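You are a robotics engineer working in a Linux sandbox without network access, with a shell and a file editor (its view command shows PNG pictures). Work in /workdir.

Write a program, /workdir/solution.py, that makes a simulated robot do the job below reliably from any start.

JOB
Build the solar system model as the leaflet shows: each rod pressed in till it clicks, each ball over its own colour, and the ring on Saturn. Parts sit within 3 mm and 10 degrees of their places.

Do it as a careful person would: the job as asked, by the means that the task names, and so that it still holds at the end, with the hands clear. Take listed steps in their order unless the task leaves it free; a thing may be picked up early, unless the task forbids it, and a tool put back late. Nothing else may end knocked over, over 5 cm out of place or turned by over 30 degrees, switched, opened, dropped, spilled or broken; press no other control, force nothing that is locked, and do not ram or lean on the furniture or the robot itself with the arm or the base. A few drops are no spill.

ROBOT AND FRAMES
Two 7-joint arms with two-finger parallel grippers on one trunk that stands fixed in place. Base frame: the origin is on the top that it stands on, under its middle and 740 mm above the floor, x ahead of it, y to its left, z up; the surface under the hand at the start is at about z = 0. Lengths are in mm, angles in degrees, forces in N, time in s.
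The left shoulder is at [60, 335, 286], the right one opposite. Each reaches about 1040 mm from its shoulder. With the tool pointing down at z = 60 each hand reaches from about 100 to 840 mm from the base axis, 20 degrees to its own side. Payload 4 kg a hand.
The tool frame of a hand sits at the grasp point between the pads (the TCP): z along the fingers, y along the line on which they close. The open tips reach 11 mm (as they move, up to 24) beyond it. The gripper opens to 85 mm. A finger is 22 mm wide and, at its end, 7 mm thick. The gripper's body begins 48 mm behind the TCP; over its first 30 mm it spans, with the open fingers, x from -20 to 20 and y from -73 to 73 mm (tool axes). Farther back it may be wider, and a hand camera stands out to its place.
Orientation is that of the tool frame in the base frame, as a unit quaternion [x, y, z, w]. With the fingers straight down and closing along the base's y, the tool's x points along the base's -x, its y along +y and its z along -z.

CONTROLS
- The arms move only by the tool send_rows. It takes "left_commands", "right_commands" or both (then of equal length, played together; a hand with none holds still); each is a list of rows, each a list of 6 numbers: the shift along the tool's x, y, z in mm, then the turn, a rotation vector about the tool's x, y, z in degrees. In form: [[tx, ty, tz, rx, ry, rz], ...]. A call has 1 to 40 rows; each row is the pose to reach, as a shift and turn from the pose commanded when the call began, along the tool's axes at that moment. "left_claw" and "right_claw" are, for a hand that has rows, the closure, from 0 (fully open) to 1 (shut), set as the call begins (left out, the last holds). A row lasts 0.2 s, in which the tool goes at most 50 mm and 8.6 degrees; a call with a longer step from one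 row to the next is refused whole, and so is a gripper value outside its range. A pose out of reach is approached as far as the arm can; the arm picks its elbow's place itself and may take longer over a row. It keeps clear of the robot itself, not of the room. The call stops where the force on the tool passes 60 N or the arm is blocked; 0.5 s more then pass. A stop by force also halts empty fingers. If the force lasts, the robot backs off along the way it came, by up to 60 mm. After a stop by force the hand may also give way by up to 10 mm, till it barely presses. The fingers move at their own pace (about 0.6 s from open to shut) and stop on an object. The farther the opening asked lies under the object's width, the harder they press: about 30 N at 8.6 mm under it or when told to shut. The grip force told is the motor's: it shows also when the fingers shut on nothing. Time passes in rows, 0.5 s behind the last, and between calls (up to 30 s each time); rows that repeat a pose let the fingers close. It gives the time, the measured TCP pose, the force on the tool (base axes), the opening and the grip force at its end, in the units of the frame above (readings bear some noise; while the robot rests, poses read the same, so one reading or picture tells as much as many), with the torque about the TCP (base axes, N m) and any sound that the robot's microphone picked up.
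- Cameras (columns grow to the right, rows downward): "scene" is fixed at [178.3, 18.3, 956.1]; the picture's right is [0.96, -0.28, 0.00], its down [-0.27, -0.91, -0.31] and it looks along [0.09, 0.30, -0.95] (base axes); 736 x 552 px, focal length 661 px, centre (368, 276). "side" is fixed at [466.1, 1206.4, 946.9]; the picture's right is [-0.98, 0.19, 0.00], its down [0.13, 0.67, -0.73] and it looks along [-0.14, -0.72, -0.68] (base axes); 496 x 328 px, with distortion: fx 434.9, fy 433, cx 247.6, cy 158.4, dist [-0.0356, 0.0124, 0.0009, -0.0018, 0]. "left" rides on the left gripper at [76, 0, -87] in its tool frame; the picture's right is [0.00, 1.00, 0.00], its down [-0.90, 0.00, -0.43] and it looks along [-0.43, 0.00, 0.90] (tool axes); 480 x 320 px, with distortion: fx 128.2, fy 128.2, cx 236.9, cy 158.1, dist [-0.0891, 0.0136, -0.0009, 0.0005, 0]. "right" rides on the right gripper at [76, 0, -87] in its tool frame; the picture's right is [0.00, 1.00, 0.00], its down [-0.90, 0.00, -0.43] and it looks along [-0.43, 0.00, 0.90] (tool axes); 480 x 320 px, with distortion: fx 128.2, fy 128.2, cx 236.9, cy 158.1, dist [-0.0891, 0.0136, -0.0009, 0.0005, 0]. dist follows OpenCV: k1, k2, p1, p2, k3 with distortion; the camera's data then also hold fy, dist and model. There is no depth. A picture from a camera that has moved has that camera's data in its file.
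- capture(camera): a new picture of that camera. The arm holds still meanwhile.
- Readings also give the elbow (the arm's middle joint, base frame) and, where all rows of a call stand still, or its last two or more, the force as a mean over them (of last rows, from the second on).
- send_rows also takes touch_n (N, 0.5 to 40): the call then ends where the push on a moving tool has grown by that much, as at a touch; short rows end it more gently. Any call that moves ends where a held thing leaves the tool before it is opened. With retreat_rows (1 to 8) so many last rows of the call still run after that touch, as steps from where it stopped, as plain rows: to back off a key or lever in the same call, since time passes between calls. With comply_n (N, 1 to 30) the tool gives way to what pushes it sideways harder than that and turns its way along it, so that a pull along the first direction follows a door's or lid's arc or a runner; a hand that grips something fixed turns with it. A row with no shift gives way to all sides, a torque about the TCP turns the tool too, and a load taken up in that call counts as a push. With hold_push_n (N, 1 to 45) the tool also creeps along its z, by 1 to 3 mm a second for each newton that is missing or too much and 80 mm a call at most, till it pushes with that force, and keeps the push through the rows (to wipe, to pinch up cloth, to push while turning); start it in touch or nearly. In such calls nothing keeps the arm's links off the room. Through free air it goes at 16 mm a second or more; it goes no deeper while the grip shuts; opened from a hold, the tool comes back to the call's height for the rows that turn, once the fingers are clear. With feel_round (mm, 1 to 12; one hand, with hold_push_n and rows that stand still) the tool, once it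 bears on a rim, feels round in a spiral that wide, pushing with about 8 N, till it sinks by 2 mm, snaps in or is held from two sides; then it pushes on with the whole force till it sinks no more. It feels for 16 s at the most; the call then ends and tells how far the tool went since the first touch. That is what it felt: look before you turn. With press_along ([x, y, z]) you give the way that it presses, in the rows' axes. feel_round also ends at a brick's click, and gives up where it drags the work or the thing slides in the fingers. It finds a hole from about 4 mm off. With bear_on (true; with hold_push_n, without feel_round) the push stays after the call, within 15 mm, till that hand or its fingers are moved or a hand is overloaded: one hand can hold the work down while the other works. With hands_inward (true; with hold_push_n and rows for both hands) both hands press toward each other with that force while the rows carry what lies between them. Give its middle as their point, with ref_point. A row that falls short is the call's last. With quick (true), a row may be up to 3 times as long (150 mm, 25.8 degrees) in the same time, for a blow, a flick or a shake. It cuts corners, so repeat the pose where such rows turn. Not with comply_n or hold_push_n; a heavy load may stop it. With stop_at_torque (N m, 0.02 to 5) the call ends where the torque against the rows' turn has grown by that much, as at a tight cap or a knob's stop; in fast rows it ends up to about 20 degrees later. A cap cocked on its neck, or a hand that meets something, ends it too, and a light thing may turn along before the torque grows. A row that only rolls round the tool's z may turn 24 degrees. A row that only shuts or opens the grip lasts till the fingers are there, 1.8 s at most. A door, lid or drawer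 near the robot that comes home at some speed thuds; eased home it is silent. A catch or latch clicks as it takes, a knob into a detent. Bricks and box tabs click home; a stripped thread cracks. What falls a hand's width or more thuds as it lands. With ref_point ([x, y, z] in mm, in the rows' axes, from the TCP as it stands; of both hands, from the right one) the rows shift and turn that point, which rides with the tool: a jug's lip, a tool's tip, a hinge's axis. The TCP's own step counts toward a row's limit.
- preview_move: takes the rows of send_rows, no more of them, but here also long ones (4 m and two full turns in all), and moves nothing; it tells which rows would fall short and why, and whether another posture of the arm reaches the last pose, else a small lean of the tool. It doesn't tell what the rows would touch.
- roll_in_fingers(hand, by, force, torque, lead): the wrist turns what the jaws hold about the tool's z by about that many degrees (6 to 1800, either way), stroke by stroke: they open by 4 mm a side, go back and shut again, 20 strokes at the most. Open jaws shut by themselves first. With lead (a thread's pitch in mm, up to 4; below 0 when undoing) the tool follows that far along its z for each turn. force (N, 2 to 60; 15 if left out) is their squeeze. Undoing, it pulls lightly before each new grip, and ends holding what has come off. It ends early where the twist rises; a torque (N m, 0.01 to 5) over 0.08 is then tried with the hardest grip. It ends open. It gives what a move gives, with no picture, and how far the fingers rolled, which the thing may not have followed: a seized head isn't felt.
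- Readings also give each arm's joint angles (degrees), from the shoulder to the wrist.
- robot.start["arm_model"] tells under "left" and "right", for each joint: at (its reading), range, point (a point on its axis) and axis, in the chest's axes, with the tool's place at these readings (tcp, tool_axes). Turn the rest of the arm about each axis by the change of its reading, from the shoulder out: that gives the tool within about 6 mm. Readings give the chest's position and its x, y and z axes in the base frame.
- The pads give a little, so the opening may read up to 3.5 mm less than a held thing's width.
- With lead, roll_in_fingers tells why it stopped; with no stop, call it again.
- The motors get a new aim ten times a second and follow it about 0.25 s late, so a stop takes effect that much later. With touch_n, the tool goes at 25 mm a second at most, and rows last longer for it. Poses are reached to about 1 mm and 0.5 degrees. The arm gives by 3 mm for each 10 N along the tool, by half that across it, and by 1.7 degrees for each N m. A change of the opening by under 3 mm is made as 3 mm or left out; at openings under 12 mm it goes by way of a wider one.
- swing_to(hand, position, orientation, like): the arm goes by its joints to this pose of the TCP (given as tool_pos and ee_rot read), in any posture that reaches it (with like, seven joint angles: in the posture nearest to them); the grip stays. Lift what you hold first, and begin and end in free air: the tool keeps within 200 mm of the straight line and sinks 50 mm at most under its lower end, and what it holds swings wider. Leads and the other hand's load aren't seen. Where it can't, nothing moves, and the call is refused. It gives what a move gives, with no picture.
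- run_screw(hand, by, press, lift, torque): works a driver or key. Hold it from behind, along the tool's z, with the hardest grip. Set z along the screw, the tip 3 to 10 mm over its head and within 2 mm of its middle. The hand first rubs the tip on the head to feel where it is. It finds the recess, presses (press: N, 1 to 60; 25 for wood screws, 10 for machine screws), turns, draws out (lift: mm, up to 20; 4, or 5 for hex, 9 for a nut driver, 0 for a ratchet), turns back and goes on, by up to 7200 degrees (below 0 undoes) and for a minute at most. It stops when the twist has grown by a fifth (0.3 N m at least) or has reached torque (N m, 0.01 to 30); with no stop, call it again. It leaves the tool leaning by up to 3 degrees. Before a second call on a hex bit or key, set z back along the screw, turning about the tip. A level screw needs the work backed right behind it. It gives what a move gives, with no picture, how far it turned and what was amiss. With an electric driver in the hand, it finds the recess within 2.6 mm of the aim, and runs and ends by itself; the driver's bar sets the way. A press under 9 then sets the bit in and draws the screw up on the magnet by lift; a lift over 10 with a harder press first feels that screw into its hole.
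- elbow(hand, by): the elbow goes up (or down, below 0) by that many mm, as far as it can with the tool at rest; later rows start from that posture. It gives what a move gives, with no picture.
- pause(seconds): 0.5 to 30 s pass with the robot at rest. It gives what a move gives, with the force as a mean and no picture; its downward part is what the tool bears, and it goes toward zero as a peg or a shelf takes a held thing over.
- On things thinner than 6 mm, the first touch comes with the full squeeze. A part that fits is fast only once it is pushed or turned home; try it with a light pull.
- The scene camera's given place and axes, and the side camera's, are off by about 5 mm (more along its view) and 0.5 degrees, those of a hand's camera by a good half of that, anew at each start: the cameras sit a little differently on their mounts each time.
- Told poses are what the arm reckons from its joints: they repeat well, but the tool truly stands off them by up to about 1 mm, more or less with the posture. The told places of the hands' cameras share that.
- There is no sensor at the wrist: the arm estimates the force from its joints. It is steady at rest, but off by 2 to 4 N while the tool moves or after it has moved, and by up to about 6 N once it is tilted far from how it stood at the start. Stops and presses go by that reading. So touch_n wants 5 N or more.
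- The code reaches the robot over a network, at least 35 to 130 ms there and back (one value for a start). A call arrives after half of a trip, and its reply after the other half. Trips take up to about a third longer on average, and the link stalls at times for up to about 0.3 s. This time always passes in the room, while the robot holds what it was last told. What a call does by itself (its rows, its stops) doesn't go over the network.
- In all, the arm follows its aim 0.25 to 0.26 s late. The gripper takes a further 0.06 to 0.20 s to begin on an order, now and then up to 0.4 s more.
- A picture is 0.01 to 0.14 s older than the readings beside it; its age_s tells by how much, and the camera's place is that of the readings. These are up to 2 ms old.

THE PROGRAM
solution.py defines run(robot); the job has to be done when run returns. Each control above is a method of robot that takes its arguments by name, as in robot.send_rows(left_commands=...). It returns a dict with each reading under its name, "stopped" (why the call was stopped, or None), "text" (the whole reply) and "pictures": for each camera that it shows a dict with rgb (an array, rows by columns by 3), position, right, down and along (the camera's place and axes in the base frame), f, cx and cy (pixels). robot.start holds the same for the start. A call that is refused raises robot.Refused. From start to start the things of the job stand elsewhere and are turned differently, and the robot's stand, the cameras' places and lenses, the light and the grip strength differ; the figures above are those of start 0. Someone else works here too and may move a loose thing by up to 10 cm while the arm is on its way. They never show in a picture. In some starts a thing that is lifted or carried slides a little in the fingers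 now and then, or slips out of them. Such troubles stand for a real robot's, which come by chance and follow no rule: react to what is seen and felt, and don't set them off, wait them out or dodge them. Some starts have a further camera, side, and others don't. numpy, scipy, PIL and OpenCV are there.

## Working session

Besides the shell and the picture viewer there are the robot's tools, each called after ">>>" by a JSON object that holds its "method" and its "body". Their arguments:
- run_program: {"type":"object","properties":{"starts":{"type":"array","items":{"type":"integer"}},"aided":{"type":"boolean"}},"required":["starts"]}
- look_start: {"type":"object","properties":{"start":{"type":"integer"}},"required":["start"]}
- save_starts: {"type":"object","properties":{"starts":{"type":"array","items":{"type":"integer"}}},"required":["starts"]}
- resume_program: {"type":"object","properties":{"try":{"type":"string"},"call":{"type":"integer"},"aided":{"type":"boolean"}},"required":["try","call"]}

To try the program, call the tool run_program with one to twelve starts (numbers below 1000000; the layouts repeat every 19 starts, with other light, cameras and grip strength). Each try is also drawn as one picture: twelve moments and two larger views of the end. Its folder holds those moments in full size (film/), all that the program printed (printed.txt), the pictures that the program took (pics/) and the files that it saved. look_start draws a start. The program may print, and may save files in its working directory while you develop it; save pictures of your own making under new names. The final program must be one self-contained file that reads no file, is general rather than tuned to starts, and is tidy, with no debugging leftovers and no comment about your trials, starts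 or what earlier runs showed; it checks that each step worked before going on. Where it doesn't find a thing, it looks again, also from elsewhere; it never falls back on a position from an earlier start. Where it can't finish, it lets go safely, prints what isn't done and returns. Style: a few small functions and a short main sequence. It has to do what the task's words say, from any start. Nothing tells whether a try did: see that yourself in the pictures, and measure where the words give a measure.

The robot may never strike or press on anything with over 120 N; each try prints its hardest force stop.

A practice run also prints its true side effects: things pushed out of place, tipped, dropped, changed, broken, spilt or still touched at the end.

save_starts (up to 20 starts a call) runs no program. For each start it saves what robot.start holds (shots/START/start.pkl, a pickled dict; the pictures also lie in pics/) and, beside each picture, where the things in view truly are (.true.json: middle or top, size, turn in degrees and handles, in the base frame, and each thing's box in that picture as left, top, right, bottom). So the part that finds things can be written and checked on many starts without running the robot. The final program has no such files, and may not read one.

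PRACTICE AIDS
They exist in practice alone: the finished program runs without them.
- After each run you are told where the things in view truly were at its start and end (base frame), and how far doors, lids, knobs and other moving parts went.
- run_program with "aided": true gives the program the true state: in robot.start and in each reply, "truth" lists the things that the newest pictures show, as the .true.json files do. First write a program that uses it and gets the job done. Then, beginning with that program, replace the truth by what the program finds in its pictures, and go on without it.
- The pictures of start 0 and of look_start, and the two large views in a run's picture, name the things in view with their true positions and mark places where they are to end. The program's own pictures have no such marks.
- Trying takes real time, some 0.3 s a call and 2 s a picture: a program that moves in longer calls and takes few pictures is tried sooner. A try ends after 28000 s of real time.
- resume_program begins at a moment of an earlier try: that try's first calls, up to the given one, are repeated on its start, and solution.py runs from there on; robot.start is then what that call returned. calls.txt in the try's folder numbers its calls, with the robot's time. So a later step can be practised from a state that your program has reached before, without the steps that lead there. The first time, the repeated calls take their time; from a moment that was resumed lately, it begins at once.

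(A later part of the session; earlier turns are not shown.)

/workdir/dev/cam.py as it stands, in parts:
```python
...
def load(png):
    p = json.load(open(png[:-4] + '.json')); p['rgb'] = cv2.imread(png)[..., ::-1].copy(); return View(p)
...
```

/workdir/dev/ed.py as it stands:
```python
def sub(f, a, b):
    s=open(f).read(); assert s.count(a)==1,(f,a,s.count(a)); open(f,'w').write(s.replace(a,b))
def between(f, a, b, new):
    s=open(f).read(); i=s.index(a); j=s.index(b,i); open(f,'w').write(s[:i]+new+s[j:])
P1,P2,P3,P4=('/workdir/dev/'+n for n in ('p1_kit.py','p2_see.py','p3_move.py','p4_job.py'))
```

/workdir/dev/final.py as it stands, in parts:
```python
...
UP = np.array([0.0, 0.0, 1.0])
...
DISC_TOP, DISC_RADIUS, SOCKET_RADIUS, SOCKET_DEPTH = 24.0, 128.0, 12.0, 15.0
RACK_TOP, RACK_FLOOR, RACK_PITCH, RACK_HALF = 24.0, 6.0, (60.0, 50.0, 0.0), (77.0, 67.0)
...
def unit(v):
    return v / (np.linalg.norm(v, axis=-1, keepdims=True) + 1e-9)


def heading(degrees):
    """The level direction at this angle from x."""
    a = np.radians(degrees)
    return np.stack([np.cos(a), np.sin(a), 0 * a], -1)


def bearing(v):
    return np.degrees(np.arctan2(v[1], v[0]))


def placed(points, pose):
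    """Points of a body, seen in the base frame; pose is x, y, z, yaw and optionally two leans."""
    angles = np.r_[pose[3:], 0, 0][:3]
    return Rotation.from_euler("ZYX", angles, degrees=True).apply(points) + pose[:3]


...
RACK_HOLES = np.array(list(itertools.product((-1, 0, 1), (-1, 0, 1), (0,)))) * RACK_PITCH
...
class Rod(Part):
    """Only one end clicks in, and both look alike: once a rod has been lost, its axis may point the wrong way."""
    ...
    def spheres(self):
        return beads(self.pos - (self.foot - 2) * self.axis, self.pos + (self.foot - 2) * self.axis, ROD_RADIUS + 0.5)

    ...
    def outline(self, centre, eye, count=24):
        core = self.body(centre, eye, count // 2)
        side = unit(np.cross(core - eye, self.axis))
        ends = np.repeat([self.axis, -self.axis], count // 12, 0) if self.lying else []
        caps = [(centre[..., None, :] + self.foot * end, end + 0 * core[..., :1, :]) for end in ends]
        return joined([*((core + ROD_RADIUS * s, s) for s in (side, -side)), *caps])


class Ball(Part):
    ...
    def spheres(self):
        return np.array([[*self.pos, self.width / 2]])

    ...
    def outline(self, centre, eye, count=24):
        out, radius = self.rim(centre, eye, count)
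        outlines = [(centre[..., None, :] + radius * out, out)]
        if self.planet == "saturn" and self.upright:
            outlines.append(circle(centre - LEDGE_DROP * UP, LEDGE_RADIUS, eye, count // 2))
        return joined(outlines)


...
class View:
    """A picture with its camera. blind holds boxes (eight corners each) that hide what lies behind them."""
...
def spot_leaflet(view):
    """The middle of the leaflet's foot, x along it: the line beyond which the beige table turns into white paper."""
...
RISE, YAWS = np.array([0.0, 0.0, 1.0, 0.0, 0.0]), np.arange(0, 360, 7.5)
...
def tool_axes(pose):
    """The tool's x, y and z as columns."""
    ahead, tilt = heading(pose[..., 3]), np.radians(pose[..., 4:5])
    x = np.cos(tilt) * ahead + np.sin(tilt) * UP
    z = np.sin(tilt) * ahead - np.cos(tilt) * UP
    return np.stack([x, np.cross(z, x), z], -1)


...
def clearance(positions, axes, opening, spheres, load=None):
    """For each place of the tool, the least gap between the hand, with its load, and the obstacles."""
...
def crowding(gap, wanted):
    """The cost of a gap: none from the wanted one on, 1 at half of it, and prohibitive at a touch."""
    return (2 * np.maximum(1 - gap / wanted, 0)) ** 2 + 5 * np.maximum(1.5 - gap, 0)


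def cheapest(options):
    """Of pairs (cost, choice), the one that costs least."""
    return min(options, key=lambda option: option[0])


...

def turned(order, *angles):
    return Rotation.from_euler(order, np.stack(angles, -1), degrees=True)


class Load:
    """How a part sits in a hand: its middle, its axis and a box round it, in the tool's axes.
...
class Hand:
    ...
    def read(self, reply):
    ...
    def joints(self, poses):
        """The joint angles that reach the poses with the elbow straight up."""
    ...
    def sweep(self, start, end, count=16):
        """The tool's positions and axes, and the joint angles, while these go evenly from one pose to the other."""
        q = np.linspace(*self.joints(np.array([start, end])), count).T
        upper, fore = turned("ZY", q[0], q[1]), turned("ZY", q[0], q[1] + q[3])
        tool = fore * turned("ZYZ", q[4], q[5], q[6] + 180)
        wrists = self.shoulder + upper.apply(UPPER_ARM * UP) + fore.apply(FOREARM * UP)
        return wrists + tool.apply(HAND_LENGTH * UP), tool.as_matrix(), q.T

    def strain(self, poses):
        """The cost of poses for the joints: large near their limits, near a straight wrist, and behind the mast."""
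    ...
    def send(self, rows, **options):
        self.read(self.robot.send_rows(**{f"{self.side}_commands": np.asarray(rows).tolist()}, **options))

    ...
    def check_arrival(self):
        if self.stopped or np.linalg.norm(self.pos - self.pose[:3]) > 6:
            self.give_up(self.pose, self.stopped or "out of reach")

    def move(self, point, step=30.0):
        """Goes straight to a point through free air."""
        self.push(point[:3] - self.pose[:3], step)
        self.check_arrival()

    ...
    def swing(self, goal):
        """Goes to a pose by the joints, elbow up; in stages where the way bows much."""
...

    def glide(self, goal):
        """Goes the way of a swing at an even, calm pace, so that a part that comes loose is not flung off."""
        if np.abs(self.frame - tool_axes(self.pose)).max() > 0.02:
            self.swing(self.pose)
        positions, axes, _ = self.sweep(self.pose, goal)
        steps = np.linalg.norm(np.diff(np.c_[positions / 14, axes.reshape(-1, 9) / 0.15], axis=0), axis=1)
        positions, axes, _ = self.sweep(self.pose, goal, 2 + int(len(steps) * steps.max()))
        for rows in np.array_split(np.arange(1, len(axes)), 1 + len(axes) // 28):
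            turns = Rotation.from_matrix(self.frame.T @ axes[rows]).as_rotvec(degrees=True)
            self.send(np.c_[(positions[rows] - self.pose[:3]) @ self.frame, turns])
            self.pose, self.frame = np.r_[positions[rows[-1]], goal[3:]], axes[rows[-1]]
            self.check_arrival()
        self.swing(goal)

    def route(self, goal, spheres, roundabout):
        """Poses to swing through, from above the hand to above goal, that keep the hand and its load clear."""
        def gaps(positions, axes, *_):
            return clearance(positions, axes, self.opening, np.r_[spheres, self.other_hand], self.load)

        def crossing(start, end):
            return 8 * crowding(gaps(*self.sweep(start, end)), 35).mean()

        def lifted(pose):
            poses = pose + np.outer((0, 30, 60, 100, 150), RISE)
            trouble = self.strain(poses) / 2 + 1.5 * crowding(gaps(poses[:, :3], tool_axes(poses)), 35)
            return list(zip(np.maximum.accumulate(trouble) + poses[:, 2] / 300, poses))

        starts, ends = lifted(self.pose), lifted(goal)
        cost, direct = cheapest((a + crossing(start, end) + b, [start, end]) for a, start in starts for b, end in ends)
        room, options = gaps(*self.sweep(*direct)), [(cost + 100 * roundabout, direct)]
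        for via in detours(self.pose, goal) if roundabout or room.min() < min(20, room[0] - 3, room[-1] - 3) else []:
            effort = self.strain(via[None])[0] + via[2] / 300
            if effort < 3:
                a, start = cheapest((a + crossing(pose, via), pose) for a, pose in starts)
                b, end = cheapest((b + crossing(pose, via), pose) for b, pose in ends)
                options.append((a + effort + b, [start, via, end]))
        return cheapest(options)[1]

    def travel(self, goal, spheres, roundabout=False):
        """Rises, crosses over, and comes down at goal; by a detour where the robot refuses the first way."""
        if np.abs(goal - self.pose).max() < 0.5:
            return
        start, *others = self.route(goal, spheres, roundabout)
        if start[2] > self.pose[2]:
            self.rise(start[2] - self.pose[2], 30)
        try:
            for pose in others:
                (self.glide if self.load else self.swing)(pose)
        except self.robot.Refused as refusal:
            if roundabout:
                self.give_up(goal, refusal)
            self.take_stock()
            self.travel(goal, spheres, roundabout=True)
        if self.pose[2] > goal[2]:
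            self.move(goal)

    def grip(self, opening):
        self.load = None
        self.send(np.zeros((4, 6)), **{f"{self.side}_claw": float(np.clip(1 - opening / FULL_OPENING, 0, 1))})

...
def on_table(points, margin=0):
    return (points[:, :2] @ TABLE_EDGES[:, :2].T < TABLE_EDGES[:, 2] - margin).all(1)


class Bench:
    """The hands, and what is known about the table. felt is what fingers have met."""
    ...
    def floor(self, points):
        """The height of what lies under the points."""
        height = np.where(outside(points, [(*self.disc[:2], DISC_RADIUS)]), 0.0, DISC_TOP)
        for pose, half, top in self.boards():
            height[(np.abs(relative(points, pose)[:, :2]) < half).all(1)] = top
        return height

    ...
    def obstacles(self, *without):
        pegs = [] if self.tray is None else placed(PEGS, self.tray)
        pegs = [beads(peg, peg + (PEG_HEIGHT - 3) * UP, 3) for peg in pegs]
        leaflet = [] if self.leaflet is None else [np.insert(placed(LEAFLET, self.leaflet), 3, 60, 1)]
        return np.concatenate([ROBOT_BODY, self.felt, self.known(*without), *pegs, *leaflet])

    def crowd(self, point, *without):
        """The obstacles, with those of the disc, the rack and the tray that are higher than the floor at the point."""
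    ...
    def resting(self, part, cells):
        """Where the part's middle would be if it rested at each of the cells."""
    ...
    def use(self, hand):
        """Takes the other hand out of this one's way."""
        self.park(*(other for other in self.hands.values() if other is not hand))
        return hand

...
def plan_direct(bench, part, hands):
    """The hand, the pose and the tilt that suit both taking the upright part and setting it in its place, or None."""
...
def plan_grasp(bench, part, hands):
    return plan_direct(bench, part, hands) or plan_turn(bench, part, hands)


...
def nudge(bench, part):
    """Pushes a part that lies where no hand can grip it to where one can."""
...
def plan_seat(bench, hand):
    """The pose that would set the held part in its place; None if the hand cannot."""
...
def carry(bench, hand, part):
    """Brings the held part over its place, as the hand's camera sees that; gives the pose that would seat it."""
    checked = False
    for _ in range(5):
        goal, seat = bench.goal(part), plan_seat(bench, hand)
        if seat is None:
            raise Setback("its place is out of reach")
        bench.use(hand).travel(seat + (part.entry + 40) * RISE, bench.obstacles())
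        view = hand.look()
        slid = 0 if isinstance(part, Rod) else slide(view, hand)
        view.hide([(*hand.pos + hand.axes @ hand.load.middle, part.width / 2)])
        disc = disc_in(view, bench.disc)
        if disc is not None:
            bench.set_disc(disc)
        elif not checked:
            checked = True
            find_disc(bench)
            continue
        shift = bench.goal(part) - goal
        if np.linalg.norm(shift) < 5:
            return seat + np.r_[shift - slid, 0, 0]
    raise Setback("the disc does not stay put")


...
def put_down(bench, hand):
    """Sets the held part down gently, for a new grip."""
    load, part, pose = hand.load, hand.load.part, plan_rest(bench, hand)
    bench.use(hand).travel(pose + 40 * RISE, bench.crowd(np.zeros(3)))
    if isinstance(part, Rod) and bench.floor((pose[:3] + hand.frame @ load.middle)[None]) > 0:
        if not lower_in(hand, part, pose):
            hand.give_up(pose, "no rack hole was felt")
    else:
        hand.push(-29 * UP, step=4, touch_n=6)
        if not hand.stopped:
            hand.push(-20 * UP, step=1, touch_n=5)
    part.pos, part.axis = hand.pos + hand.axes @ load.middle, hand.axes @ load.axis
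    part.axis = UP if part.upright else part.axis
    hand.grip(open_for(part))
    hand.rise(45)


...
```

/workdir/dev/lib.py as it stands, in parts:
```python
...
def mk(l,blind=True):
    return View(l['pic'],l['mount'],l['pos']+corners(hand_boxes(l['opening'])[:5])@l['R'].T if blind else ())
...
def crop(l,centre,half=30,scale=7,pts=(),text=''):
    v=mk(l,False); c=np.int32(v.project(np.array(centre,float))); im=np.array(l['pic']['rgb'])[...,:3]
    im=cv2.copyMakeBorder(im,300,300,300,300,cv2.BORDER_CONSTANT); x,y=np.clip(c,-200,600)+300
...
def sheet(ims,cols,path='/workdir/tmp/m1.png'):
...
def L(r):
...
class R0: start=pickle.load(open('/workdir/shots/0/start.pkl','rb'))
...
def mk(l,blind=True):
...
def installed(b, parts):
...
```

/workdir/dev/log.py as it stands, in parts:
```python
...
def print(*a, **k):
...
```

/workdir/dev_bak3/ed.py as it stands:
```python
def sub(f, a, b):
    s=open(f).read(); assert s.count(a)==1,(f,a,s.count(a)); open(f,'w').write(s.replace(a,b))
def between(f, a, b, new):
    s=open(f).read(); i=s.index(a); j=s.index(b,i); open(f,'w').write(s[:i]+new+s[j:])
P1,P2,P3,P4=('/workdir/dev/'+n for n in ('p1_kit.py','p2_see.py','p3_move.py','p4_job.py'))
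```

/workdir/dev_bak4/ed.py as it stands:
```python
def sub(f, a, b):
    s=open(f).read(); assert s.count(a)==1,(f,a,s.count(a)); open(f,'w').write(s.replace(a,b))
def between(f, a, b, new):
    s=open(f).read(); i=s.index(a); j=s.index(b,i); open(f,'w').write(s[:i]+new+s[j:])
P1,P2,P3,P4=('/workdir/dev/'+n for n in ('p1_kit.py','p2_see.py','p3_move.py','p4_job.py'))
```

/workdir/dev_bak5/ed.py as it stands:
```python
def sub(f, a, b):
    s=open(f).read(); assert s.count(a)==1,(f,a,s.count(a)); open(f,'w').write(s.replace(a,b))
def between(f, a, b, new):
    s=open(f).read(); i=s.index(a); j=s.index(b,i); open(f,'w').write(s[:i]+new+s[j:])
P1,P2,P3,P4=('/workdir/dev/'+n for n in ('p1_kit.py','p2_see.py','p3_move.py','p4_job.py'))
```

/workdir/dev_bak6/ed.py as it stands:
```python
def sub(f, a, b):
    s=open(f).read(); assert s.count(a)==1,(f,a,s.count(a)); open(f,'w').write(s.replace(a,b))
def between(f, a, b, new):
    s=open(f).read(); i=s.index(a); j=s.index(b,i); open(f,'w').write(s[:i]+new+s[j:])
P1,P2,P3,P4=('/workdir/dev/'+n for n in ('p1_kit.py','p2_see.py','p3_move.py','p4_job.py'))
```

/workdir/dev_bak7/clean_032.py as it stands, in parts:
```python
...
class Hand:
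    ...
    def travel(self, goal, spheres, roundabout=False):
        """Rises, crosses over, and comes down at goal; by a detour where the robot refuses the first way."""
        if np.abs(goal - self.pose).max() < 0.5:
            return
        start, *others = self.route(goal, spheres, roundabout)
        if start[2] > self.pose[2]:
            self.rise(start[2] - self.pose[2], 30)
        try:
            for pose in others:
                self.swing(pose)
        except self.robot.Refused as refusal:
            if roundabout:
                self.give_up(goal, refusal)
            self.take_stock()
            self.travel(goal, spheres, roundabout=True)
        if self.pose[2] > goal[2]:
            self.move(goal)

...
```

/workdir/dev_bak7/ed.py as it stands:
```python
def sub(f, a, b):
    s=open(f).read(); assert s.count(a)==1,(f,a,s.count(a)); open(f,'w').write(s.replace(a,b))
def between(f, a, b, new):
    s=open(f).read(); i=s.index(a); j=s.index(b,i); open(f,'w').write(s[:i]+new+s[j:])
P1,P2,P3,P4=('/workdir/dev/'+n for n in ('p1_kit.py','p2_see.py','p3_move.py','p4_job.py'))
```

```bash
cd /workdir; f() { grep -v "disc \[\|via \|like \|ELBOW" runs/036_start$1/trace.txt | awk -F'[][ ]' -v a=$2 -v b=$3 '$2>=a && $2<=b' | sed 's/array//g; s/  */ /g' | cut -c1-165; }; echo 227; f 227 753 1530 | grep -v "fit 1v\|seat\|fit 3v\|fit 2v" | head -90
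```

```text
227
[753 1364] DROP neptune ball [268.1 240. 123.9]
[753 1364] PRINT neptune ball: practice drop
[756 1373] == neptune ball
[758 1373] search 0.92 [130. 93. 27.4] [0.0, 0.0, 1.0] (([ 3. , -2. , 1.6]), 48)
[782 1409] fit 4v score 0.90 sup 1.00 [132.9 91.4 28.5] moved [-0.1 0.4 1.1] true (([ 0.1, -0.4, 0.5]), 48)
[782 1409] hole 6v dark 0.25 tilt 66 [0.12, -0.9, 0.41] believed [0.0, 0.0, 1.0] true (([ 0.1, -0.4, 0.5]), 48)
[782 1409] turn None
[782 1409] NUDGE [132.9 91.4 28.5] [0. 0. 1.]
[782 1409] PRINT neptune ball: no hand can get at it
[785 1422] == neptune ball
[787 1422] search 0.91 [130. 93. 27.4] [0.0, 0.0, 1.0] (([ 3. , -2. , 1.6]), 48)
[811 1459] fit 4v score 0.90 sup 0.98 [133. 91.5 28.7] moved [ 0. -0.5 1.3] true (([-0. , -0.5, 0.3]), 48)
[811 1459] hole 6v dark 0.20 tilt 66 [0.12, -0.9, 0.41] believed [0.0, 0.0, 1.0] true (([-0. , -0.5, 0.3]), 48)
[811 1459] turn None
[811 1459] NUDGE [133. 91.5 28.7] [0. 0. 1.]
[811 1459] PRINT neptune ball: no hand can get at it
[814 1473] == neptune ball
[816 1473] search 0.92 [133. 90. 27.4] [0.0, 0.0, 1.0] (([0. , 1. , 1.6]), 48)
[840 1511] fit 4v score 0.89 sup 0.99 [133.1 91.3 28.7] moved [-0.4 -0.2 1.3] true (([-0.1, -0.3, 0.3]), 48)
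[840 1511] hole 6v dark 0.21 tilt 89 [0.48, -0.87, 0.02] believed [0.0, 0.0, 1.0] true (([-0.1, -0.3, 0.3]), 48)
[840 1511] turn None
[840 1511] NUDGE [133.1 91.3 28.7] [0. 0. 1.]
[840 1511] PRINT neptune ball: no hand can get at it
[843 1524] == neptune ball
[845 1524] search 0.92 [130. 93. 27.4] [0.0, 0.0, 1.0] (([ 3. , -2. , 1.6]), 48)
[869 1561] fit 4v score 0.90 sup 0.99 [132.9 91.4 28.5] moved [-0.1 -0.6 1.1] true (([ 0.1, -0.4, 0.5]), 48)
[869 1561] hole 6v dark 0.23 tilt 70 [0.09, -0.93, 0.34] believed [0.0, 0.0, 1.0] true (([ 0.1, -0.4, 0.5]), 48)
[869 1561] turn None
[869 1561] NUDGE [132.9 91.4 28.5] [0. 0. 1.]
[869 1561] PRINT neptune ball: no hand can get at it
[872 1575] == neptune ball
[874 1575] search 0.92 [130. 93. 27.4] [0.0, 0.0, 1.0] (([ 3. , -2. , 1.6]), 48)
[898 1611] fit 4v score 0.90 sup 0.97 [133. 91.4 28.5] moved [ 0. -0.6 1.1] true (([-0. , -0.4, 0.5]), 48)
[898 1611] hole 6v dark 0.26 tilt 67 [0.04, -0.92, 0.38] believed [0.0, 0.0, 1.0] true (([-0. , -0.4, 0.5]), 48)
[898 1611] turn None
[898 1611] NUDGE [133. 91.4 28.5] [0. 0. 1.]
[898 1611] PRINT neptune ball: no hand can get at it
[901 1624] == uranus ball
[921 1654] took right [159.1 198.9 68.9 157.5 30. ] open 33.6 hold [-3. -0. 11.3] 29.9
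[927 1668] hops (0.2,0.6)-0.7n
[930 1672] == mars ball
[947 1698] took right [100.1 233.7 68.6 120. 40. ] open 25.6 hold [-4.1 -0. 16.5] 40.1
[954 1714] hops (0.2,0.5)-0.7n
[957 1718] == earth ball
[974 1748] took right [164.6 86.7 69.1 22.5 18. ] open 29.6 hold [-2.1 0. 13.4] 18.0
[981 1766] hops (0.5,0.2)-0.4n
[984 1770] == venus ball
[997 1802] took right [ 11.4 181. 69. 187.5 35. ] open 27.6 hold [-4. -0. 15.4] 35.2
[1007 1830] hops (0.1,0.5)-0.5n
[1010 1833] == mercury ball
[1027 1862] took right [118.9 112. 69.7 127.5 25. ] open 23.6 hold [-2.8 0. 18.5] 25.1
[1035 1883] hops (0.2,0.5)-1.2n
[1038 1887] == saturn ball
[1052 1915] took right [ 56.9 99. 67.8 217.5 30. ] open 43.2 hold [-3.2 -0. 8.4] 30.1
[1056 1923] ! heard: thud
[1056 1923] DROP saturn ball [114.3 161.8 148.4]
[1056 1923] PRINT saturn ball: practice drop
[1059 1932] == saturn ball
[1061 1932] search 0.54 [-113. 30. 17.] [0.0, 0.0, 1.0] (([ 0., 2., -1.]), 174)
[1061 1932] PRINT saturn ball: it is not where it was thought to be
[1061 1932] == saturn ball
[1063 1932] search 0.35 [-110. 18. 17.] [0.0, 0.0, 1.0] (([-8., 9., -2.]), 180)
[1063 1932] PRINT saturn ball: it is not where it was thought to be
[1063 1932] == saturn ball
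[1065 1932] search 0.43 [-125. 27. 17.] [0.0, 0.0, 1.0] (([ 5., -3., -1.]), 166)
[1065 1932] PRINT saturn ball: it is not where it was thought to be
[1065 1932] == saturn ball
[1067 1932] search 0.28 [463. 465. 41.] [0.0, 0.0, 1.0] (([-584., -445., -25.]), 180)
[1069 1937] search 0.31 [166. 84. 29.] [0.0, 0.0, 1.0] (([-292., -44., -34.]), 180)
[1071 1941] search 0.40 [463. 3. 17.] [0.0, 0.0, 1.0] (([-607., 196., -22.]), 180)
[1094 1987] PRINT saturn ball: it is not where it was thought to be
[1097 1996] == saturn ball
[1099 1996] search 0.28 [463. 465. 41.] [0.0, 0.0, 1.0] (([-1226., -885., -46.]), 180)
[1101 1998] search 0.30 [166. 84. 29.] [0.0, 0.0, 1.0] (([-968., -542., -34.]), 180)
[1103 2002] search 0.35 [157. 216. 29.] [0.0, 0.0, 1.0] (([-1006., -721., -34.]), 180)
[1122 2051] PRINT saturn ball: it is not where it was thought to be
[1125 2060] == jupiter ball
[1141 2086] took right [117.1 37.8 72.5 180. 30. ] open 45.2 hold [-3.5 -0. 7.5] 29.8
[1148 2106] hops (0.1,0.4)-0.6
[1151 2109] == sun ball
[1169 2137] took right [218.2 139.3 75.2 165. 35. ] open 53.2 hold [-3.2 -0. 5.9] 35.0
[1178 2160] hops (-0.1,0.2)-1.0n
[1181 2164] == neptune ball
[1185 2168] search 0.93 [130. 90. 27.4] [0.0, 0.0, 1.0] (([1. , 4. , 1.6]), 48)
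[1203 2198] fit 4v score 0.92 sup 1.00 [130.8 93.5 28.4] moved [-0.7 -1. 1.1] true (([0.2, 0.5, 0.6]), 48)
[1203 2198] hole 6v dark 0.22 tilt 62 [-0.52, -0.72, 0.46] believed [0.0, 0.0, 1.0] true (([0.2, 0.5, 0.6]), 48)
[1217 2228] took right [133.8 93.5 68.7 180. 35. ] open 32.8 hold [-3.4 0. 10.3] 34.8
[1220 2236] ! stopped in row 9 (right hand): the held thing left the tool; the commanded pose is now the measured one
[1220 2236] PRINT neptune ball: it slipped out of the fingers
[1224 2244] == neptune ball
```

```bash
cd /workdir; cat > dev/t_feas.py <<'EOF'
# how often a fallen part can be got at; usage: t_feas.py kind[,kind] N
exec(open('/workdir/dev/lib.py').read())
TR=[{t['name']:t for f in glob.glob(f'/workdir/shots/{i}/pics/*.true.json') for t in json.load(open(f))['things']} for i in range(19)]
LEAF=spot_leaflet(View(R0.start['pictures']['scene']))
def world(i,k):
    T=TR[i]; b=Bench(R0); d=T['orbit disc']; b.disc=np.r_[d['centre'][:2],24,d['yaw']]; b.rack=np.array([452.5,544.4,6,315]); b.tray=np.array([106,148,12,135.])
    for r,hole in zip(b.rods,placed(RACK_HOLES,b.rack)): r.pos=hole+r.foot*UP
    for p in b.parts[9:]: p.pos=np.array(T['planet ring' if p.name=='ring' else p.name]['centre'],float)
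    b.stand=b.ring.pos; b.leaflet=LEAF; installed(b,b.parts[:k]); p=b.parts[k]
    if isinstance(p,Rod): p.nest=np.r_[p.pos[:2],RACK_TOP]
    p.strayed=p.lost=True; p.pos=None
    return b,p
def sample(kind,seed):
    rng=np.random.default_rng(seed); what,where=kind.split('-')
    b,p=world(rng.integers(19),rng.integers(9)+9*(what=='ball'))
    while True:
        c={'disc':b.disc,'rack':b.rack,'tray':b.tray,'gap':(b.disc+b.rack)/2,'table':np.array([200,200,0.]),'edge':b.disc}[where][:3]*[1,1,0]
        xy=c+np.r_[rng.uniform(-1,1,2)*{'table':280,'gap':110,'edge':160}.get(where,130),0]
        p.axis=heading(rng.uniform(0,360)) if what=='rod' else UP if what=='post' or rng.random()<.25 else unit(rng.normal(size=3))
        p.pos=b.resting(p,xy[None])[0]; fl=b.floor(xy[None])[0]; ondisc=np.linalg.norm(xy[:2]-b.disc[:2])<DISC_RADIUS
        if {'disc':not ondisc,'rack':ondisc or fl!=24,'tray':fl!=12}.get(where,fl!=0) or not on_table(xy[None],5)[0]: continue
        if where=='edge' and np.linalg.norm(xy[:2]-b.disc[:2])>DISC_RADIUS+p.width/2+8: continue
        if what=='rod' and p.pos[2]>fl+5: continue
        s,o=p.spheres(),b.crowd(p.pos,p)
        if (np.linalg.norm(s[:,None,:3]-o[:,:3],axis=-1)-s[:,3:]-o[:,3]).min()>0: return b,p
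class Found(Exception): pass
def can(b,p):
    if plan_grasp(b,p,list(b.hands.values())): return 'grip'
    def stop(*a): raise Found
    b.use=stop; pos=p.pos
    try: nudge(b,p)
    except Found: return 'nudge'
    except Setback: return None
    finally: p.pos=pos
if __name__=='__main__':
    import collections
    for kind in sys.argv[1].split(','):
        C=collections.Counter(); t0=time.time(); bad=[]
        for seed in range(int(sys.argv[2])):
            b,p=sample(kind,seed); r=can(b,p); group=b.rods if isinstance(p,Rod) else b.balls
            if not r and isinstance(p,Ball) and 'tray' not in kind:
                keep=[q.pos for q in b.balls]
                for q in b.balls: q.pos=None if q.done else q.pos
                r=can(b,p); r=r and 'bare '+r
                for q,x in zip(b.balls,keep): q.pos=x
            if not r:
                installed(b,[q for q in group if q is not p and not q.done]); r=can(b,p); r=r and 'later '+r
            C[r]+=1
            if not r: bad.append((seed,*p.pos[:2].round().astype(int).tolist()))
        print(kind,dict(C),f'{time.time()-t0:.0f}s',bad,flush=True)
EOF
(timeout 560 python3 dev/t_feas.py rod-disc,rod-gap,rod-rack,post-disc,post-rack,ball-tray 40 > tmp/a.txt 2>&1 &  timeout 560 python3 dev/t_feas.py ball-disc,ball-edge,ball-table 40 > tmp/b.txt 2>&1; wait); cat tmp/a.txt tmp/b.txt
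```

```text
rod-disc {'grip': 39, None: 1} 3s [(5, 198, 272)]
rod-gap {'grip': 36, 'nudge': 1, 'later nudge': 1, None: 2} 9s [(29, 503, 478), (31, 307, 471)]
rod-rack {'grip': 32, 'later grip': 7, 'nudge': 1} 7s []
post-disc {'grip': 40} 5s []
post-rack {'grip': 40} 9s []
ball-tray {'grip': 40} 25s []
ball-disc {'grip': 34, None: 2, 'bare grip': 3, 'nudge': 1} 31s [(1, 298, 351), (11, 318, 354)]
ball-edge {'grip': 38, None: 1, 'nudge': 1} 48s [(24, 191, 354)]
ball-table {'grip': 36, 'later grip': 2, None: 2} 65s [(25, -80, 41), (31, -42, 297)]
```

```bash
cd /workdir; f() { grep -v "disc \[\|via \|like \|ELBOW" runs/036_start$1/trace.txt | awk -F'[][ ]' -v a=$2 -v b=$3 '$2>=a && $2<=b' | sed 's/array//g; s/  */ /g' | cut -c1-150; }; f 227 1224 1520 | grep -v "fit 1v\|seat\|fit 3v\|fit 2v\|==" | head -60; echo; f 225 754 1700 | grep -A2 "search 0.[67]. \[39" | grep -v "^--" | grep "fit\|PRINT" | head -12
```

```text
[1226 2244] search 0.91 [340. 183. 15.4] [0.0, 0.0, 1.0] (([-1. , 1. , 0.6]), 0)
[1247 2286] PRINT neptune ball: it is not where it was thought to be
[1252 2295] search 0.94 [280. 102. 15.4] [0.0, 0.0, 1.0] (([1. , 0. , 0.6]), 154)
[1274 2339] fit 4v score 0.78 sup 0.97 [281.4 101.8 16.5] moved [-0.1 -0.7 1.1] true (([-0.4, 0.2, -0.5]), 154)
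[1274 2339] hole 6v dark 1.01 tilt 151 [-0.33, -0.35, -0.88] believed [0.0, 0.0, 1.0] true (([-0.4, 0.2, -0.5]), 154)
[1274 2339] turn left [274.1 97.6 26.4 210. -38. ] 52.0
[1283 2361] turn left [273.9 98.3 26.9 210. -38. ] 52.0
[1290 2371] took left [273.9 98.3 56.9 210. -38. ] open 32.4 hold [-0.2 0. 12.7] 114.3
[1301 2406] put [527.6 546.8 92.4 285. 52. ] [529.9 538.2 39.4] [0.35, -0.81, 0.46]
[1321 2449] fit 4v score 0.92 sup 1.00 [530.3 537.5 39.8] [0.35, -0.81, 0.46] moved [ 1.3 0.3 -0.7] true (([ 0.7, -0.5, 0.2]), 65)
[1321 2449] hole 6v dark 0.21 tilt 69 [0.29, -0.89, 0.35] believed [0.35, -0.81, 0.46] true (([ 0.7, -0.5, 0.2]), 65)
[1321 2449] turn left [533. 531. 50.9 292.5 -32. ] 33.0
[1329 2459] turn left [532.5 531. 50.9 292.5 -32. ] 33.0
[1336 2470] took left [532.5 531. 80.9 292.5 -32. ] open 32.4 hold [ 0.6 0. 13.8] 33.1
[1344 2489] put [526.1 544.3 95.5 300. 33.2] [529.9 537.6 39.2] [0.0, 0.0, 1.0]
[1364 2527] fit 4v score 0.91 sup 0.99 [530.1 537.8 39.8] moved [-0.3 -0.3 0.4] true (([-0.1, 0.2, 0.2]), 0)
[1364 2527] hole 6v dark 0.14 tilt 68 [0.93, 0.08, 0.37] believed [0.0, 0.0, 1.0] true (([-0.1, 0.2, 0.2]), 0)
[1382 2560] took left [529.1 536.5 80.9 60. 18. ] open 32.4 hold [-2.1 0. 11.3] 18.1
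[1389 2581] hops (0.6,-0.1)-0.3
[1396 2593] search 0.38 [232. 144. 29.] [0.0, 0.0, 1.0] (([-589., -170., -30.]), 92)
[1419 2640] PRINT saturn ball: it is not where it was thought to be
[1424 2647] search 0.28 [463. 465. 41.] [0.0, 0.0, 1.0] (([-766., -437., -42.]), 92)
[1426 2650] search 0.32 [550. 333. 17.] [0.0, 0.0, 1.0] (([-850., -303., -18.]), 92)
[1428 2654] search 0.40 [214. 159. 29.] [0.0, 0.0, 1.0] (([-511., -125., -30.]), 92)
[1448 2693] PRINT saturn ball: it is not where it was thought to be
[1453 2705] search 0.54 [-239. 87. 17.] [0.0, 0.0, 1.0] (([ -7., -2., -18.]), 92)
[1453 2705] PRINT saturn ball: it is not where it was thought to be
[1455 2705] search 0.35 [-248. 96. 17.] [0.0, 0.0, 1.0] (([ 3., -10., -18.]), 92)
[1455 2705] PRINT saturn ball: it is not where it was thought to be
[1457 2705] search 0.29 [-236. 99. 17.] [0.0, 0.0, 1.0] (([ -8., -12., -18.]), 92)
[1459 2710] search 0.59 [-227. 93. 17.] [0.0, 0.0, 1.0] (([-14., -3., -18.]), 92)
[1464 2719] hole 2v dark 0.15 tilt 82 [-0.9, -0.42, 0.14] believed [0.0, 0.0, 1.0] true (([-11.4, -1.7, -17. ]), 92)
[1464 2719] turn right [-218.3 100.6 24.6 195. 52. ] 52.0
[1477 2748] took right [-209.7 114.9 56.1 187.5 40. ] open 41.6 hold [-3.9 -0. 8.2] 39.9
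[1478 2751] ! stopped in row 10 (right hand): the held thing left the tool; the commanded pose is now the measured one
[1478 2751] PRINT saturn ball: it slipped out of the fingers
[1483 2762] search 0.54 [-113. 114. 17.] [0.0, 0.0, 1.0] (([ 3., -2., -1.]), 166)
[1504 2805] PRINT saturn ball: it is not where it was thought to be
[1510 2817] review ['saturn ball', 'ring']
[1512 2817] search 0.39 [232. 144. 29.] [0.0, 0.0, 1.0] (([-530., -103., -36.]), 180)

[774 1652] fit 4v score 0.51 sup 0.44 [396. 494.8 5.3] [-0.65, 0.76, -0.02] moved [-1. 1.3 -1.6] true (([-7. , 8.2, -1.3]), 90)
[774 1652] PRINT white rod of mars: it is not where it was thought to be
```

```bash
cd /workdir; cat > /tmp/t.py <<'EOF'
exec(open('/workdir/dev/lib.py').read())
ls=[l for l in L('036_start225') if 672<=l['call']<=692]
p=Rod('neptune'); p.pos=np.array([389,503,4.]); p.axis=heading(131)
sheet([crop(l,p.pos,40,5,[p.outline(p.pos,mk(l).eye)[0]]) for l in ls],4)
print([(l['call'],l['hand']) for l in ls])
EOF
python3 /tmp/t.py
```

```text
[(672, 'scene'), (674, 'left'), (677, 'left'), (681, 'left'), (685, 'left'), (689, 'left'), (692, 'left')]
```

View /workdir/tmp/m1.png

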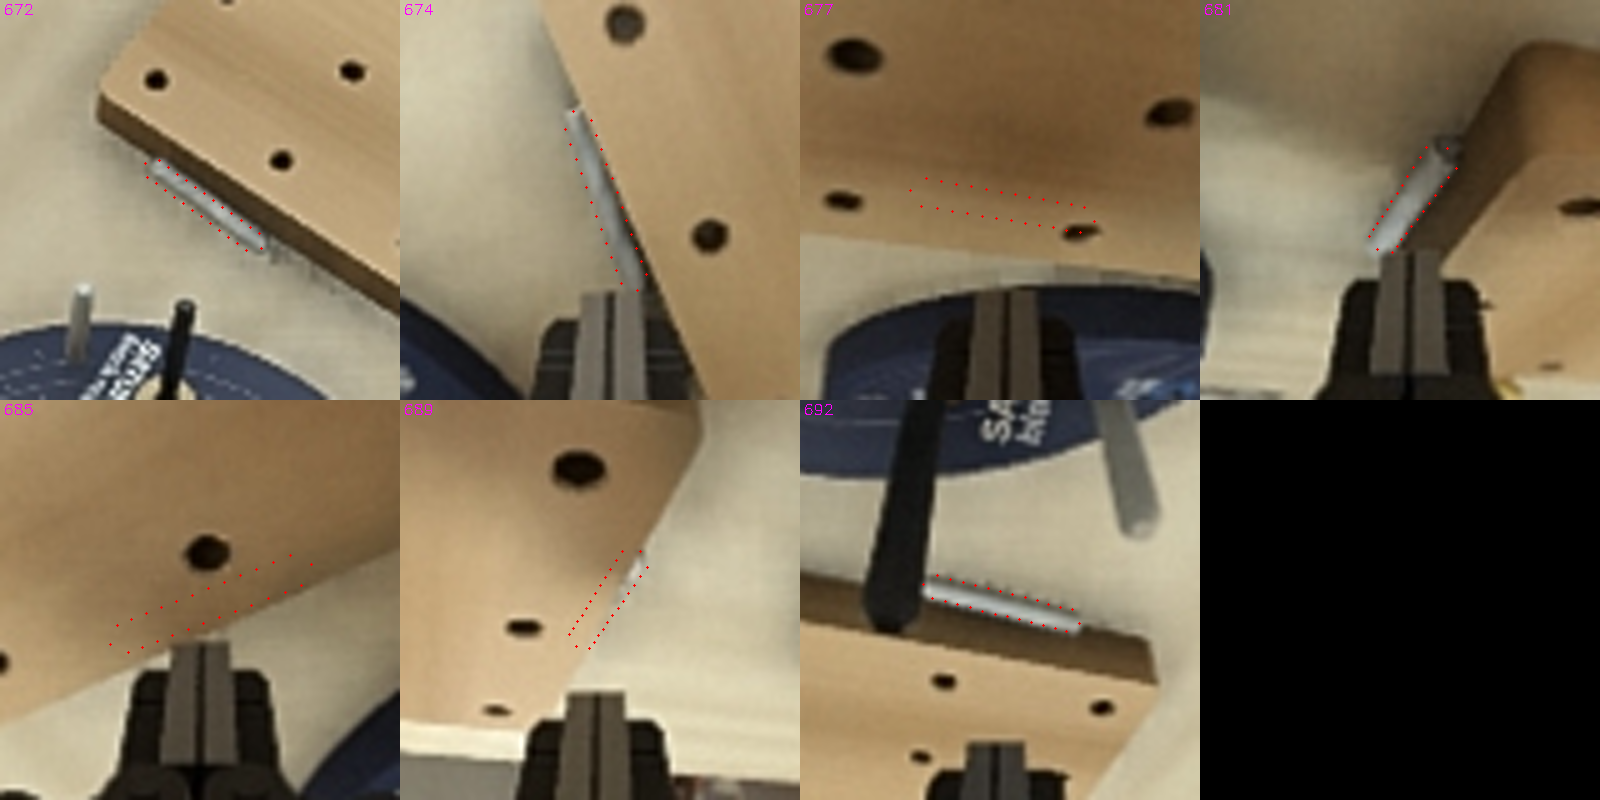

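```bash
cd /workdir; cat > dev/t_carry.py <<'EOF'
# heights and lengths of loaded routes
exec(open('/workdir/dev/t_feas.py').read().split("if __name__")[0])
def setp(h,p): h.pose=p; h.pos=p[:3]; h.axes=h.frame=tool_axes(p)
R=[]
for i in map(int,sys.argv[2:]):
    for k in range(19):
        b,p=world(i,k); b0,_=world(i,0 if k else 1); p.pos=b0.parts[k].pos if k else placed(RACK_HOLES,b.rack)[0]+p.foot*UP
        h,g,t=plan_direct(b,p,list(b.hands.values())); setp(h,g); h.opening=p.width; h.load=Load(p,h,t); p.pos=None; setp(h,g+30*RISE)
        goal=plan_seat(b,h)+(p.entry+40)*RISE; t0=time.time(); r=h.route(goal,b.obstacles(),False); dt=time.time()-t0
        H=[];gap=[];st=[]
        for a,e in zip(r,r[1:]):
            P,A,_=h.sweep(a,e); n=2+int(15*np.linalg.norm(np.diff(np.c_[P/14,A.reshape(-1,9)/.15],axis=0),axis=1).max()); P,A,Q=h.sweep(a,e,n)
            M=P+A@h.load.middle; H+=list(M[1:,2]-p.foot-b.floor(M[1:])); gap+=list(clearance(P,A,h.opening,b.crowd(np.array([-500,0,0.])),h.load))
        R.append((k,len(H),np.mean(H),np.max(H),min(gap),dt,len(r)))
        if sys.argv[1]=='v': print(f'{p.name:20s}',len(r),f'gap {min(gap):.0f}',np.int32(H[::3]).tolist())
R=np.array(R)
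for n,s in (('rods',R[:,0]<9),('balls',(R[:,0]>8)&(R[:,0]<18))): print(n,'rows,mean h,max h,gap,cpu,n',R[s,1:].mean(0),'worst gaps',np.sort(R[s,4])[:5])
EOF
python3 dev/t_carry.py v 18; python3 dev/t_carry.py q 0 3 7 12 13 15
```

```text
white rod of neptune 2 gap 29 [70, 91, 87, 60, 57, 53, 50, 47, 44, 41]
white rod of uranus  2 gap 33 [108, 98, 113, 104, 72, 64, 56, 50, 43]
white rod of mars    2 gap 31 [157, 145, 133, 121, 110, 123, 88, 78, 69, 60, 52, 44]
grey rod of earth    2 gap 30 [69, 84, 52, 44]
grey rod of venus    2 gap 36 [158, 147, 136, 149, 115, 105, 95, 85, 76]
grey rod of mercury  2 gap 38 [112, 114, 115, 114, 137, 111, 107, 103]
black rod of saturn  2 gap 12 [16, 51, 35]
black rod of jupiter 2 gap 12 [13, 43, 48, 52, 32, 36, 39]
black rod of sun     2 gap 12 [19, 42, 86, 104, 120, 110, 122, 131, 138]
neptune ball         2 gap 12 [30, 31, 31, 30, 30, 30, 30, 32, 34, 39, 45, 53, 64, 78, 106, 126, 149]
uranus ball          2 gap 20 [58, 66, 67, 71, 55, 67, 83]
mars ball            3 gap 21 [38, 61, 80, 92, 107, 108, 84, 83]
earth ball           2 gap 28 [180, 179, 176, 184, 179, 148, 140, 132, 122, 112]
venus ball           3 gap 6 [36, 52, 69, 85, 89, 88, 89, 93, 99, 107, 130, 143, 158, 176, 172, 194, 219, 245]
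mercury ball         2 gap 29 [181, 180, 178, 186, 180, 148, 138, 127, 114]
saturn ball          3 gap 26 [62, 69, 77, 87, 99, 113, 129, 146, 164, 184, 205, 215, 231, 232, 206, 203, 198, 191, 183, 172, 161]
jupiter ball         2 gap 29 [127, 118, 111, 106, 102, 113, 113, 116, 120, 102, 110, 119]
sun ball             2 gap 36 [89, 85, 96, 98, 102, 108, 117, 129, 119, 135, 155, 176, 200, 226]
ring                 2 gap 34 [55, 88, 119, 146, 170, 191, 185, 200]
rods rows,mean h,max h,gap,cpu,n [ 23.4  77.9 110.7  25.9   0.1   2. ] worst gaps [12.  12.  12.  28.9 29.5]
balls rows,mean h,max h,gap,cpu,n [ 37.8 116.7 173.1  23.    0.3   2.3] worst gaps [ 6.2 11.6 20.  21.1 25.9]
rods rows,mean h,max h,gap,cpu,n [ 25.3  75.8 102.8  26.    0.1   2. ] worst gaps [12. 12. 12. 12. 12.]
balls rows,mean h,max h,gap,cpu,n [ 35.1 110.3 151.1  27.3   0.6   2.6] worst gaps [10.2 13.4 13.4 13.4 13.4]
```

```bash
cd /workdir; cat > /tmp/e.py <<'EOF'
exec(open('dev/ed.py').read())
sub(P3, '''def turned(order, *angles):''', '''def roads(start, goal):
    """Level rows of poses from over the one to over the other: straight or bowed, turning early or late, either way."""
    progress, way, turn = np.linspace(0, 1, 25)[:, None], (goal - start)[:2], (goal[3] - start[3]) % 360
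    turnings = [np.interp(progress, span, (0, 1)) for span in ((0, 1), (0, 0.6), (0.4, 1), (0.3, 0.7))]
    for bow, turning, yaw in itertools.product((0, -40, 40, -90, 90), turnings, (turn, turn - 360)):
        shift = progress * way + bow * np.sin(np.pi * progress) * heading(bearing(way) + 90)[:2]
        yield start + np.c_[shift, 0 * progress + min(goal[2] - start[2], 0), turning * [yaw, goal[4] - start[4]]]


def paced(poses):
    """Poses along the same line, one for each row of a calm move."""
    effort = np.r_[0, np.linalg.norm(np.diff(poses, axis=0) / [14, 14, 14, 6, 6], axis=1).cumsum()]
    marks = np.linspace(0, effort[-1], 2 + int(effort[-1]))[1:]
    return np.transpose([np.interp(marks, effort, column) for column in poses.T])


def turned(order, *angles):''')
between(P3, "    def glide(self, goal):", "    def route(self, goal", "")
sub(P3, "(self.glide if self.load else self.swing)(pose)", "self.swing(pose)")
sub(P3, '''    def grip(self, opening):''', '''    def skim(self, road, goal, spheres):
        """The cost of a road to goal, and its poses, raised as little as keeps the hand and its load clear."""
        def trouble(poses):
            gaps = clearance(poses[:, :3], tool_axes(poses), self.opening, np.r_[spheres, self.other_hand], self.load)
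            return self.strain(poses) / 2 + crowding(gaps, 26)

        lifts = np.array([0, 12, 25, 40, 55, 70, 90, 120, 160])
        poses = (road + lifts[:, None, None] * RISE).reshape(-1, 5)
        if self.strain(poses).reshape(len(lifts), -1).min(0).max() > 10:
            return np.inf, road
        needed = lifts[(trouble(poses).reshape(len(lifts), -1) + lifts[:, None] / 100).argmin(0)]
        road = paced(np.r_[[self.pose], road + np.outer(maximum_filter(needed, 3), RISE), [goal]])
        return trouble(road).max() + road[:, 2].mean() / 80 + len(road) / 40, road

    def convey(self, goal, spheres):
        """Carries the load to goal, low and calmly, so that it cannot fall far; by swings where there is no such way."""
        cost, road = cheapest(self.skim(road, goal, spheres) for road in roads(self.pose, goal))
        if cost > 10 or np.abs(self.frame - tool_axes(self.pose)).max() > 0.02:
            return self.travel(goal, spheres)
        for poses in np.array_split(road, 1 + len(road) // 28):
            turns = Rotation.from_matrix(self.frame.T @ tool_axes(poses)).as_rotvec(degrees=True)
            self.send(np.c_[(poses[:, :3] - self.pose[:3]) @ self.frame, turns])
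            self.pose, self.frame = poses[-1], tool_axes(poses[-1])
            self.check_arrival()
        self.swing(goal)

    def grip(self, opening):''')
sub(P4, "bench.use(hand).travel(seat + (part.entry + 40) * RISE, bench.obstacles())", "bench.use(hand).convey(seat + (part.entry + 40) * RISE, bench.crowd(np.zeros(3)))")
sub(P4, "bench.use(hand).travel(pose + 40 * RISE, bench.crowd(np.zeros(3)))", "bench.use(hand).convey(pose + 40 * RISE, bench.crowd(np.zeros(3)))")
between('dev/t_carry.py', "        goal=plan_seat", "R=np.array(R)", '''        goal=plan_seat(b,h)+(p.entry+40)*RISE; t0=time.time(); sp=b.crowd(np.zeros(3))
        c,r=cheapest(h.skim(r,goal,sp) for r in roads(h.pose,goal)); dt=time.time()-t0
        A=tool_axes(r); M=r[:,:3]+A@h.load.middle; H=M[:,2]-p.foot-b.floor(M); gap=clearance(r[:,:3],A,h.opening,sp,h.load); q=h.joints(r)
        R.append((k,len(H),np.mean(H),np.max(H),min(gap),dt,c))
        if sys.argv[1]=='v' or c>7: print(f'{p.name:20s} c {c:.1f} gap {min(gap):.0f}@{gap.argmin()} strain {h.strain(r).max():.1f} dq {np.abs(np.diff(q,axis=0)).max():.0f}',np.int32(H[::2]).tolist())
''')
EOF
python3 /tmp/e.py; python3 dev/t_carry.py v 18
```

```text
white rod of neptune c 28.0 gap 22@13 strain 49.2 dq 351 [25, 49, 72, 106, 96, 73, 54, 24, 24, 24, 24, 24, 24, 24, 24, 24, 24, 24, 24, 24, 24, 24, 24, 24, 24, 24, 24, 24, 24, 24, 24, 24, 24, 24, 24, 24, 24, 24, 24, 24, 40]
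white rod of uranus  c 2.0 gap 24@0 strain 0.0 dq 4 [24, 24, 24, 48, 42, 36, 36, 36, 45, 48, 24, 24, 24, 26]
white rod of mars    c 23.3 gap 24@65 strain 39.6 dq 347 [25, 43, 68, 91, 102, 102, 115, 132, 132, 151, 136, 121, 104, 65, 57, 51, 51, 51, 51, 51, 51, 51, 51, 51, 40, 26, 24, 24, 24, 24, 24, 24, 24, 24, 26]
grey rod of earth    c 1.8 gap 24@0 strain 0.0 dq 4 [24, 48, 48, 24, 24, 24, 40]
grey rod of venus    c 29.5 gap 24@0 strain 51.8 dq 354 [24, 24, 24, 48, 48, 24, 24, 24, 24, 24, 24, 24, 24, 24, 25, 25, 26, 26, 27, 28, 28, 29, 29, 30, 30, 31, 31, 32, 32, 33, 33, 34, 34, 35, 36, 36, 37, 37, 38, 38, 39, 39]
grey rod of mercury  c 2.1 gap 24@11 strain 0.0 dq 3 [24, 24, 24, 24, 24, 24, 48, 48, 24, 24, 24, 24, 26]
black rod of saturn  c 1.9 gap 24@0 strain 0.0 dq 3 [24, 48, 48, 24, 26]
black rod of jupiter c 26.8 gap 24@1 strain 46.2 dq 354 [24, 48, 45, 36, 36, 36, 48, 48, 24, 24, 24, 24, 24, 25, 26, 26, 27, 27, 28, 28, 29, 29, 30, 30, 31, 31, 32, 32, 33, 33, 34, 34, 35, 36, 36, 37, 37, 38, 38, 39, 39]
black rod of sun     c 2.5 gap 19@16 strain 0.0 dq 3 [24, 24, 24, 24, 24, 48, 24, 24, 37, 36, 24, 26]
neptune ball         c 6.0 gap 16@14 strain 5.9 dq 18 [42, 42, 42, 55, 60, 70, 87, 125, 152, 177, 202, 202, 202, 202, 202, 190, 166, 140, 89, 79, 88]
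uranus ball          c 1.9 gap 22@19 strain 0.3 dq 8 [42, 42, 47, 42, 54, 63, 67, 58, 73, 73, 82]
mars ball            c 1.9 gap 21@14 strain 0.5 dq 4 [30, 42, 44, 54, 59, 84, 73, 73]
earth ball           c 2.6 gap 25@29 strain 0.2 dq 6 [44, 70, 77, 85, 85, 85, 89, 70, 82, 82, 72, 88, 101, 108, 108, 108, 108, 105]
venus ball           c 4.3 gap 15@0 strain 2.4 dq 16 [30, 42, 42, 55, 55, 55, 69, 82, 85, 85, 85, 85, 97, 97, 115, 140, 165, 187, 202, 178, 178, 178, 177, 155, 132, 105]
mercury ball         c 2.2 gap 24@14 strain 0.4 dq 5 [39, 42, 42, 42, 37, 42, 45, 64, 84, 73, 88, 88, 101, 108]
saturn ball          c 3.0 gap 21@39 strain 0.4 dq 6 [45, 56, 56, 56, 52, 46, 56, 56, 56, 57, 66, 86, 105, 89, 89, 89, 106, 109, 109, 109, 119, 139, 139, 127]
jupiter ball         c 2.7 gap 20@0 strain 0.4 dq 8 [42, 39, 42, 42, 42, 42, 42, 42, 42, 42, 42, 42, 42, 43, 58, 80, 96, 95, 108, 122, 138, 127]
sun ball             c 3.0 gap 21@16 strain 0.3 dq 12 [42, 42, 54, 54, 43, 54, 67, 83, 99, 112, 88, 88, 102, 122, 138, 138, 138, 138, 138]
ring                 c 4.7 gap 6@27 strain 0.0 dq 3 [48, 73, 84, 84, 60, 60, 97, 125, 151, 178, 204, 180, 180, 154]
rods rows,mean h,max h,gap,cpu,n [46.4 35.2 66.4 23.3  2.6 13.1] worst gaps [18.9 22.5 23.9 24.  24. ]
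balls rows,mean h,max h,gap,cpu,n [ 35.7  83.6 133.9  20.5   2.    3.1] worst gaps [15.1 15.6 20.  21.  21.2]
```

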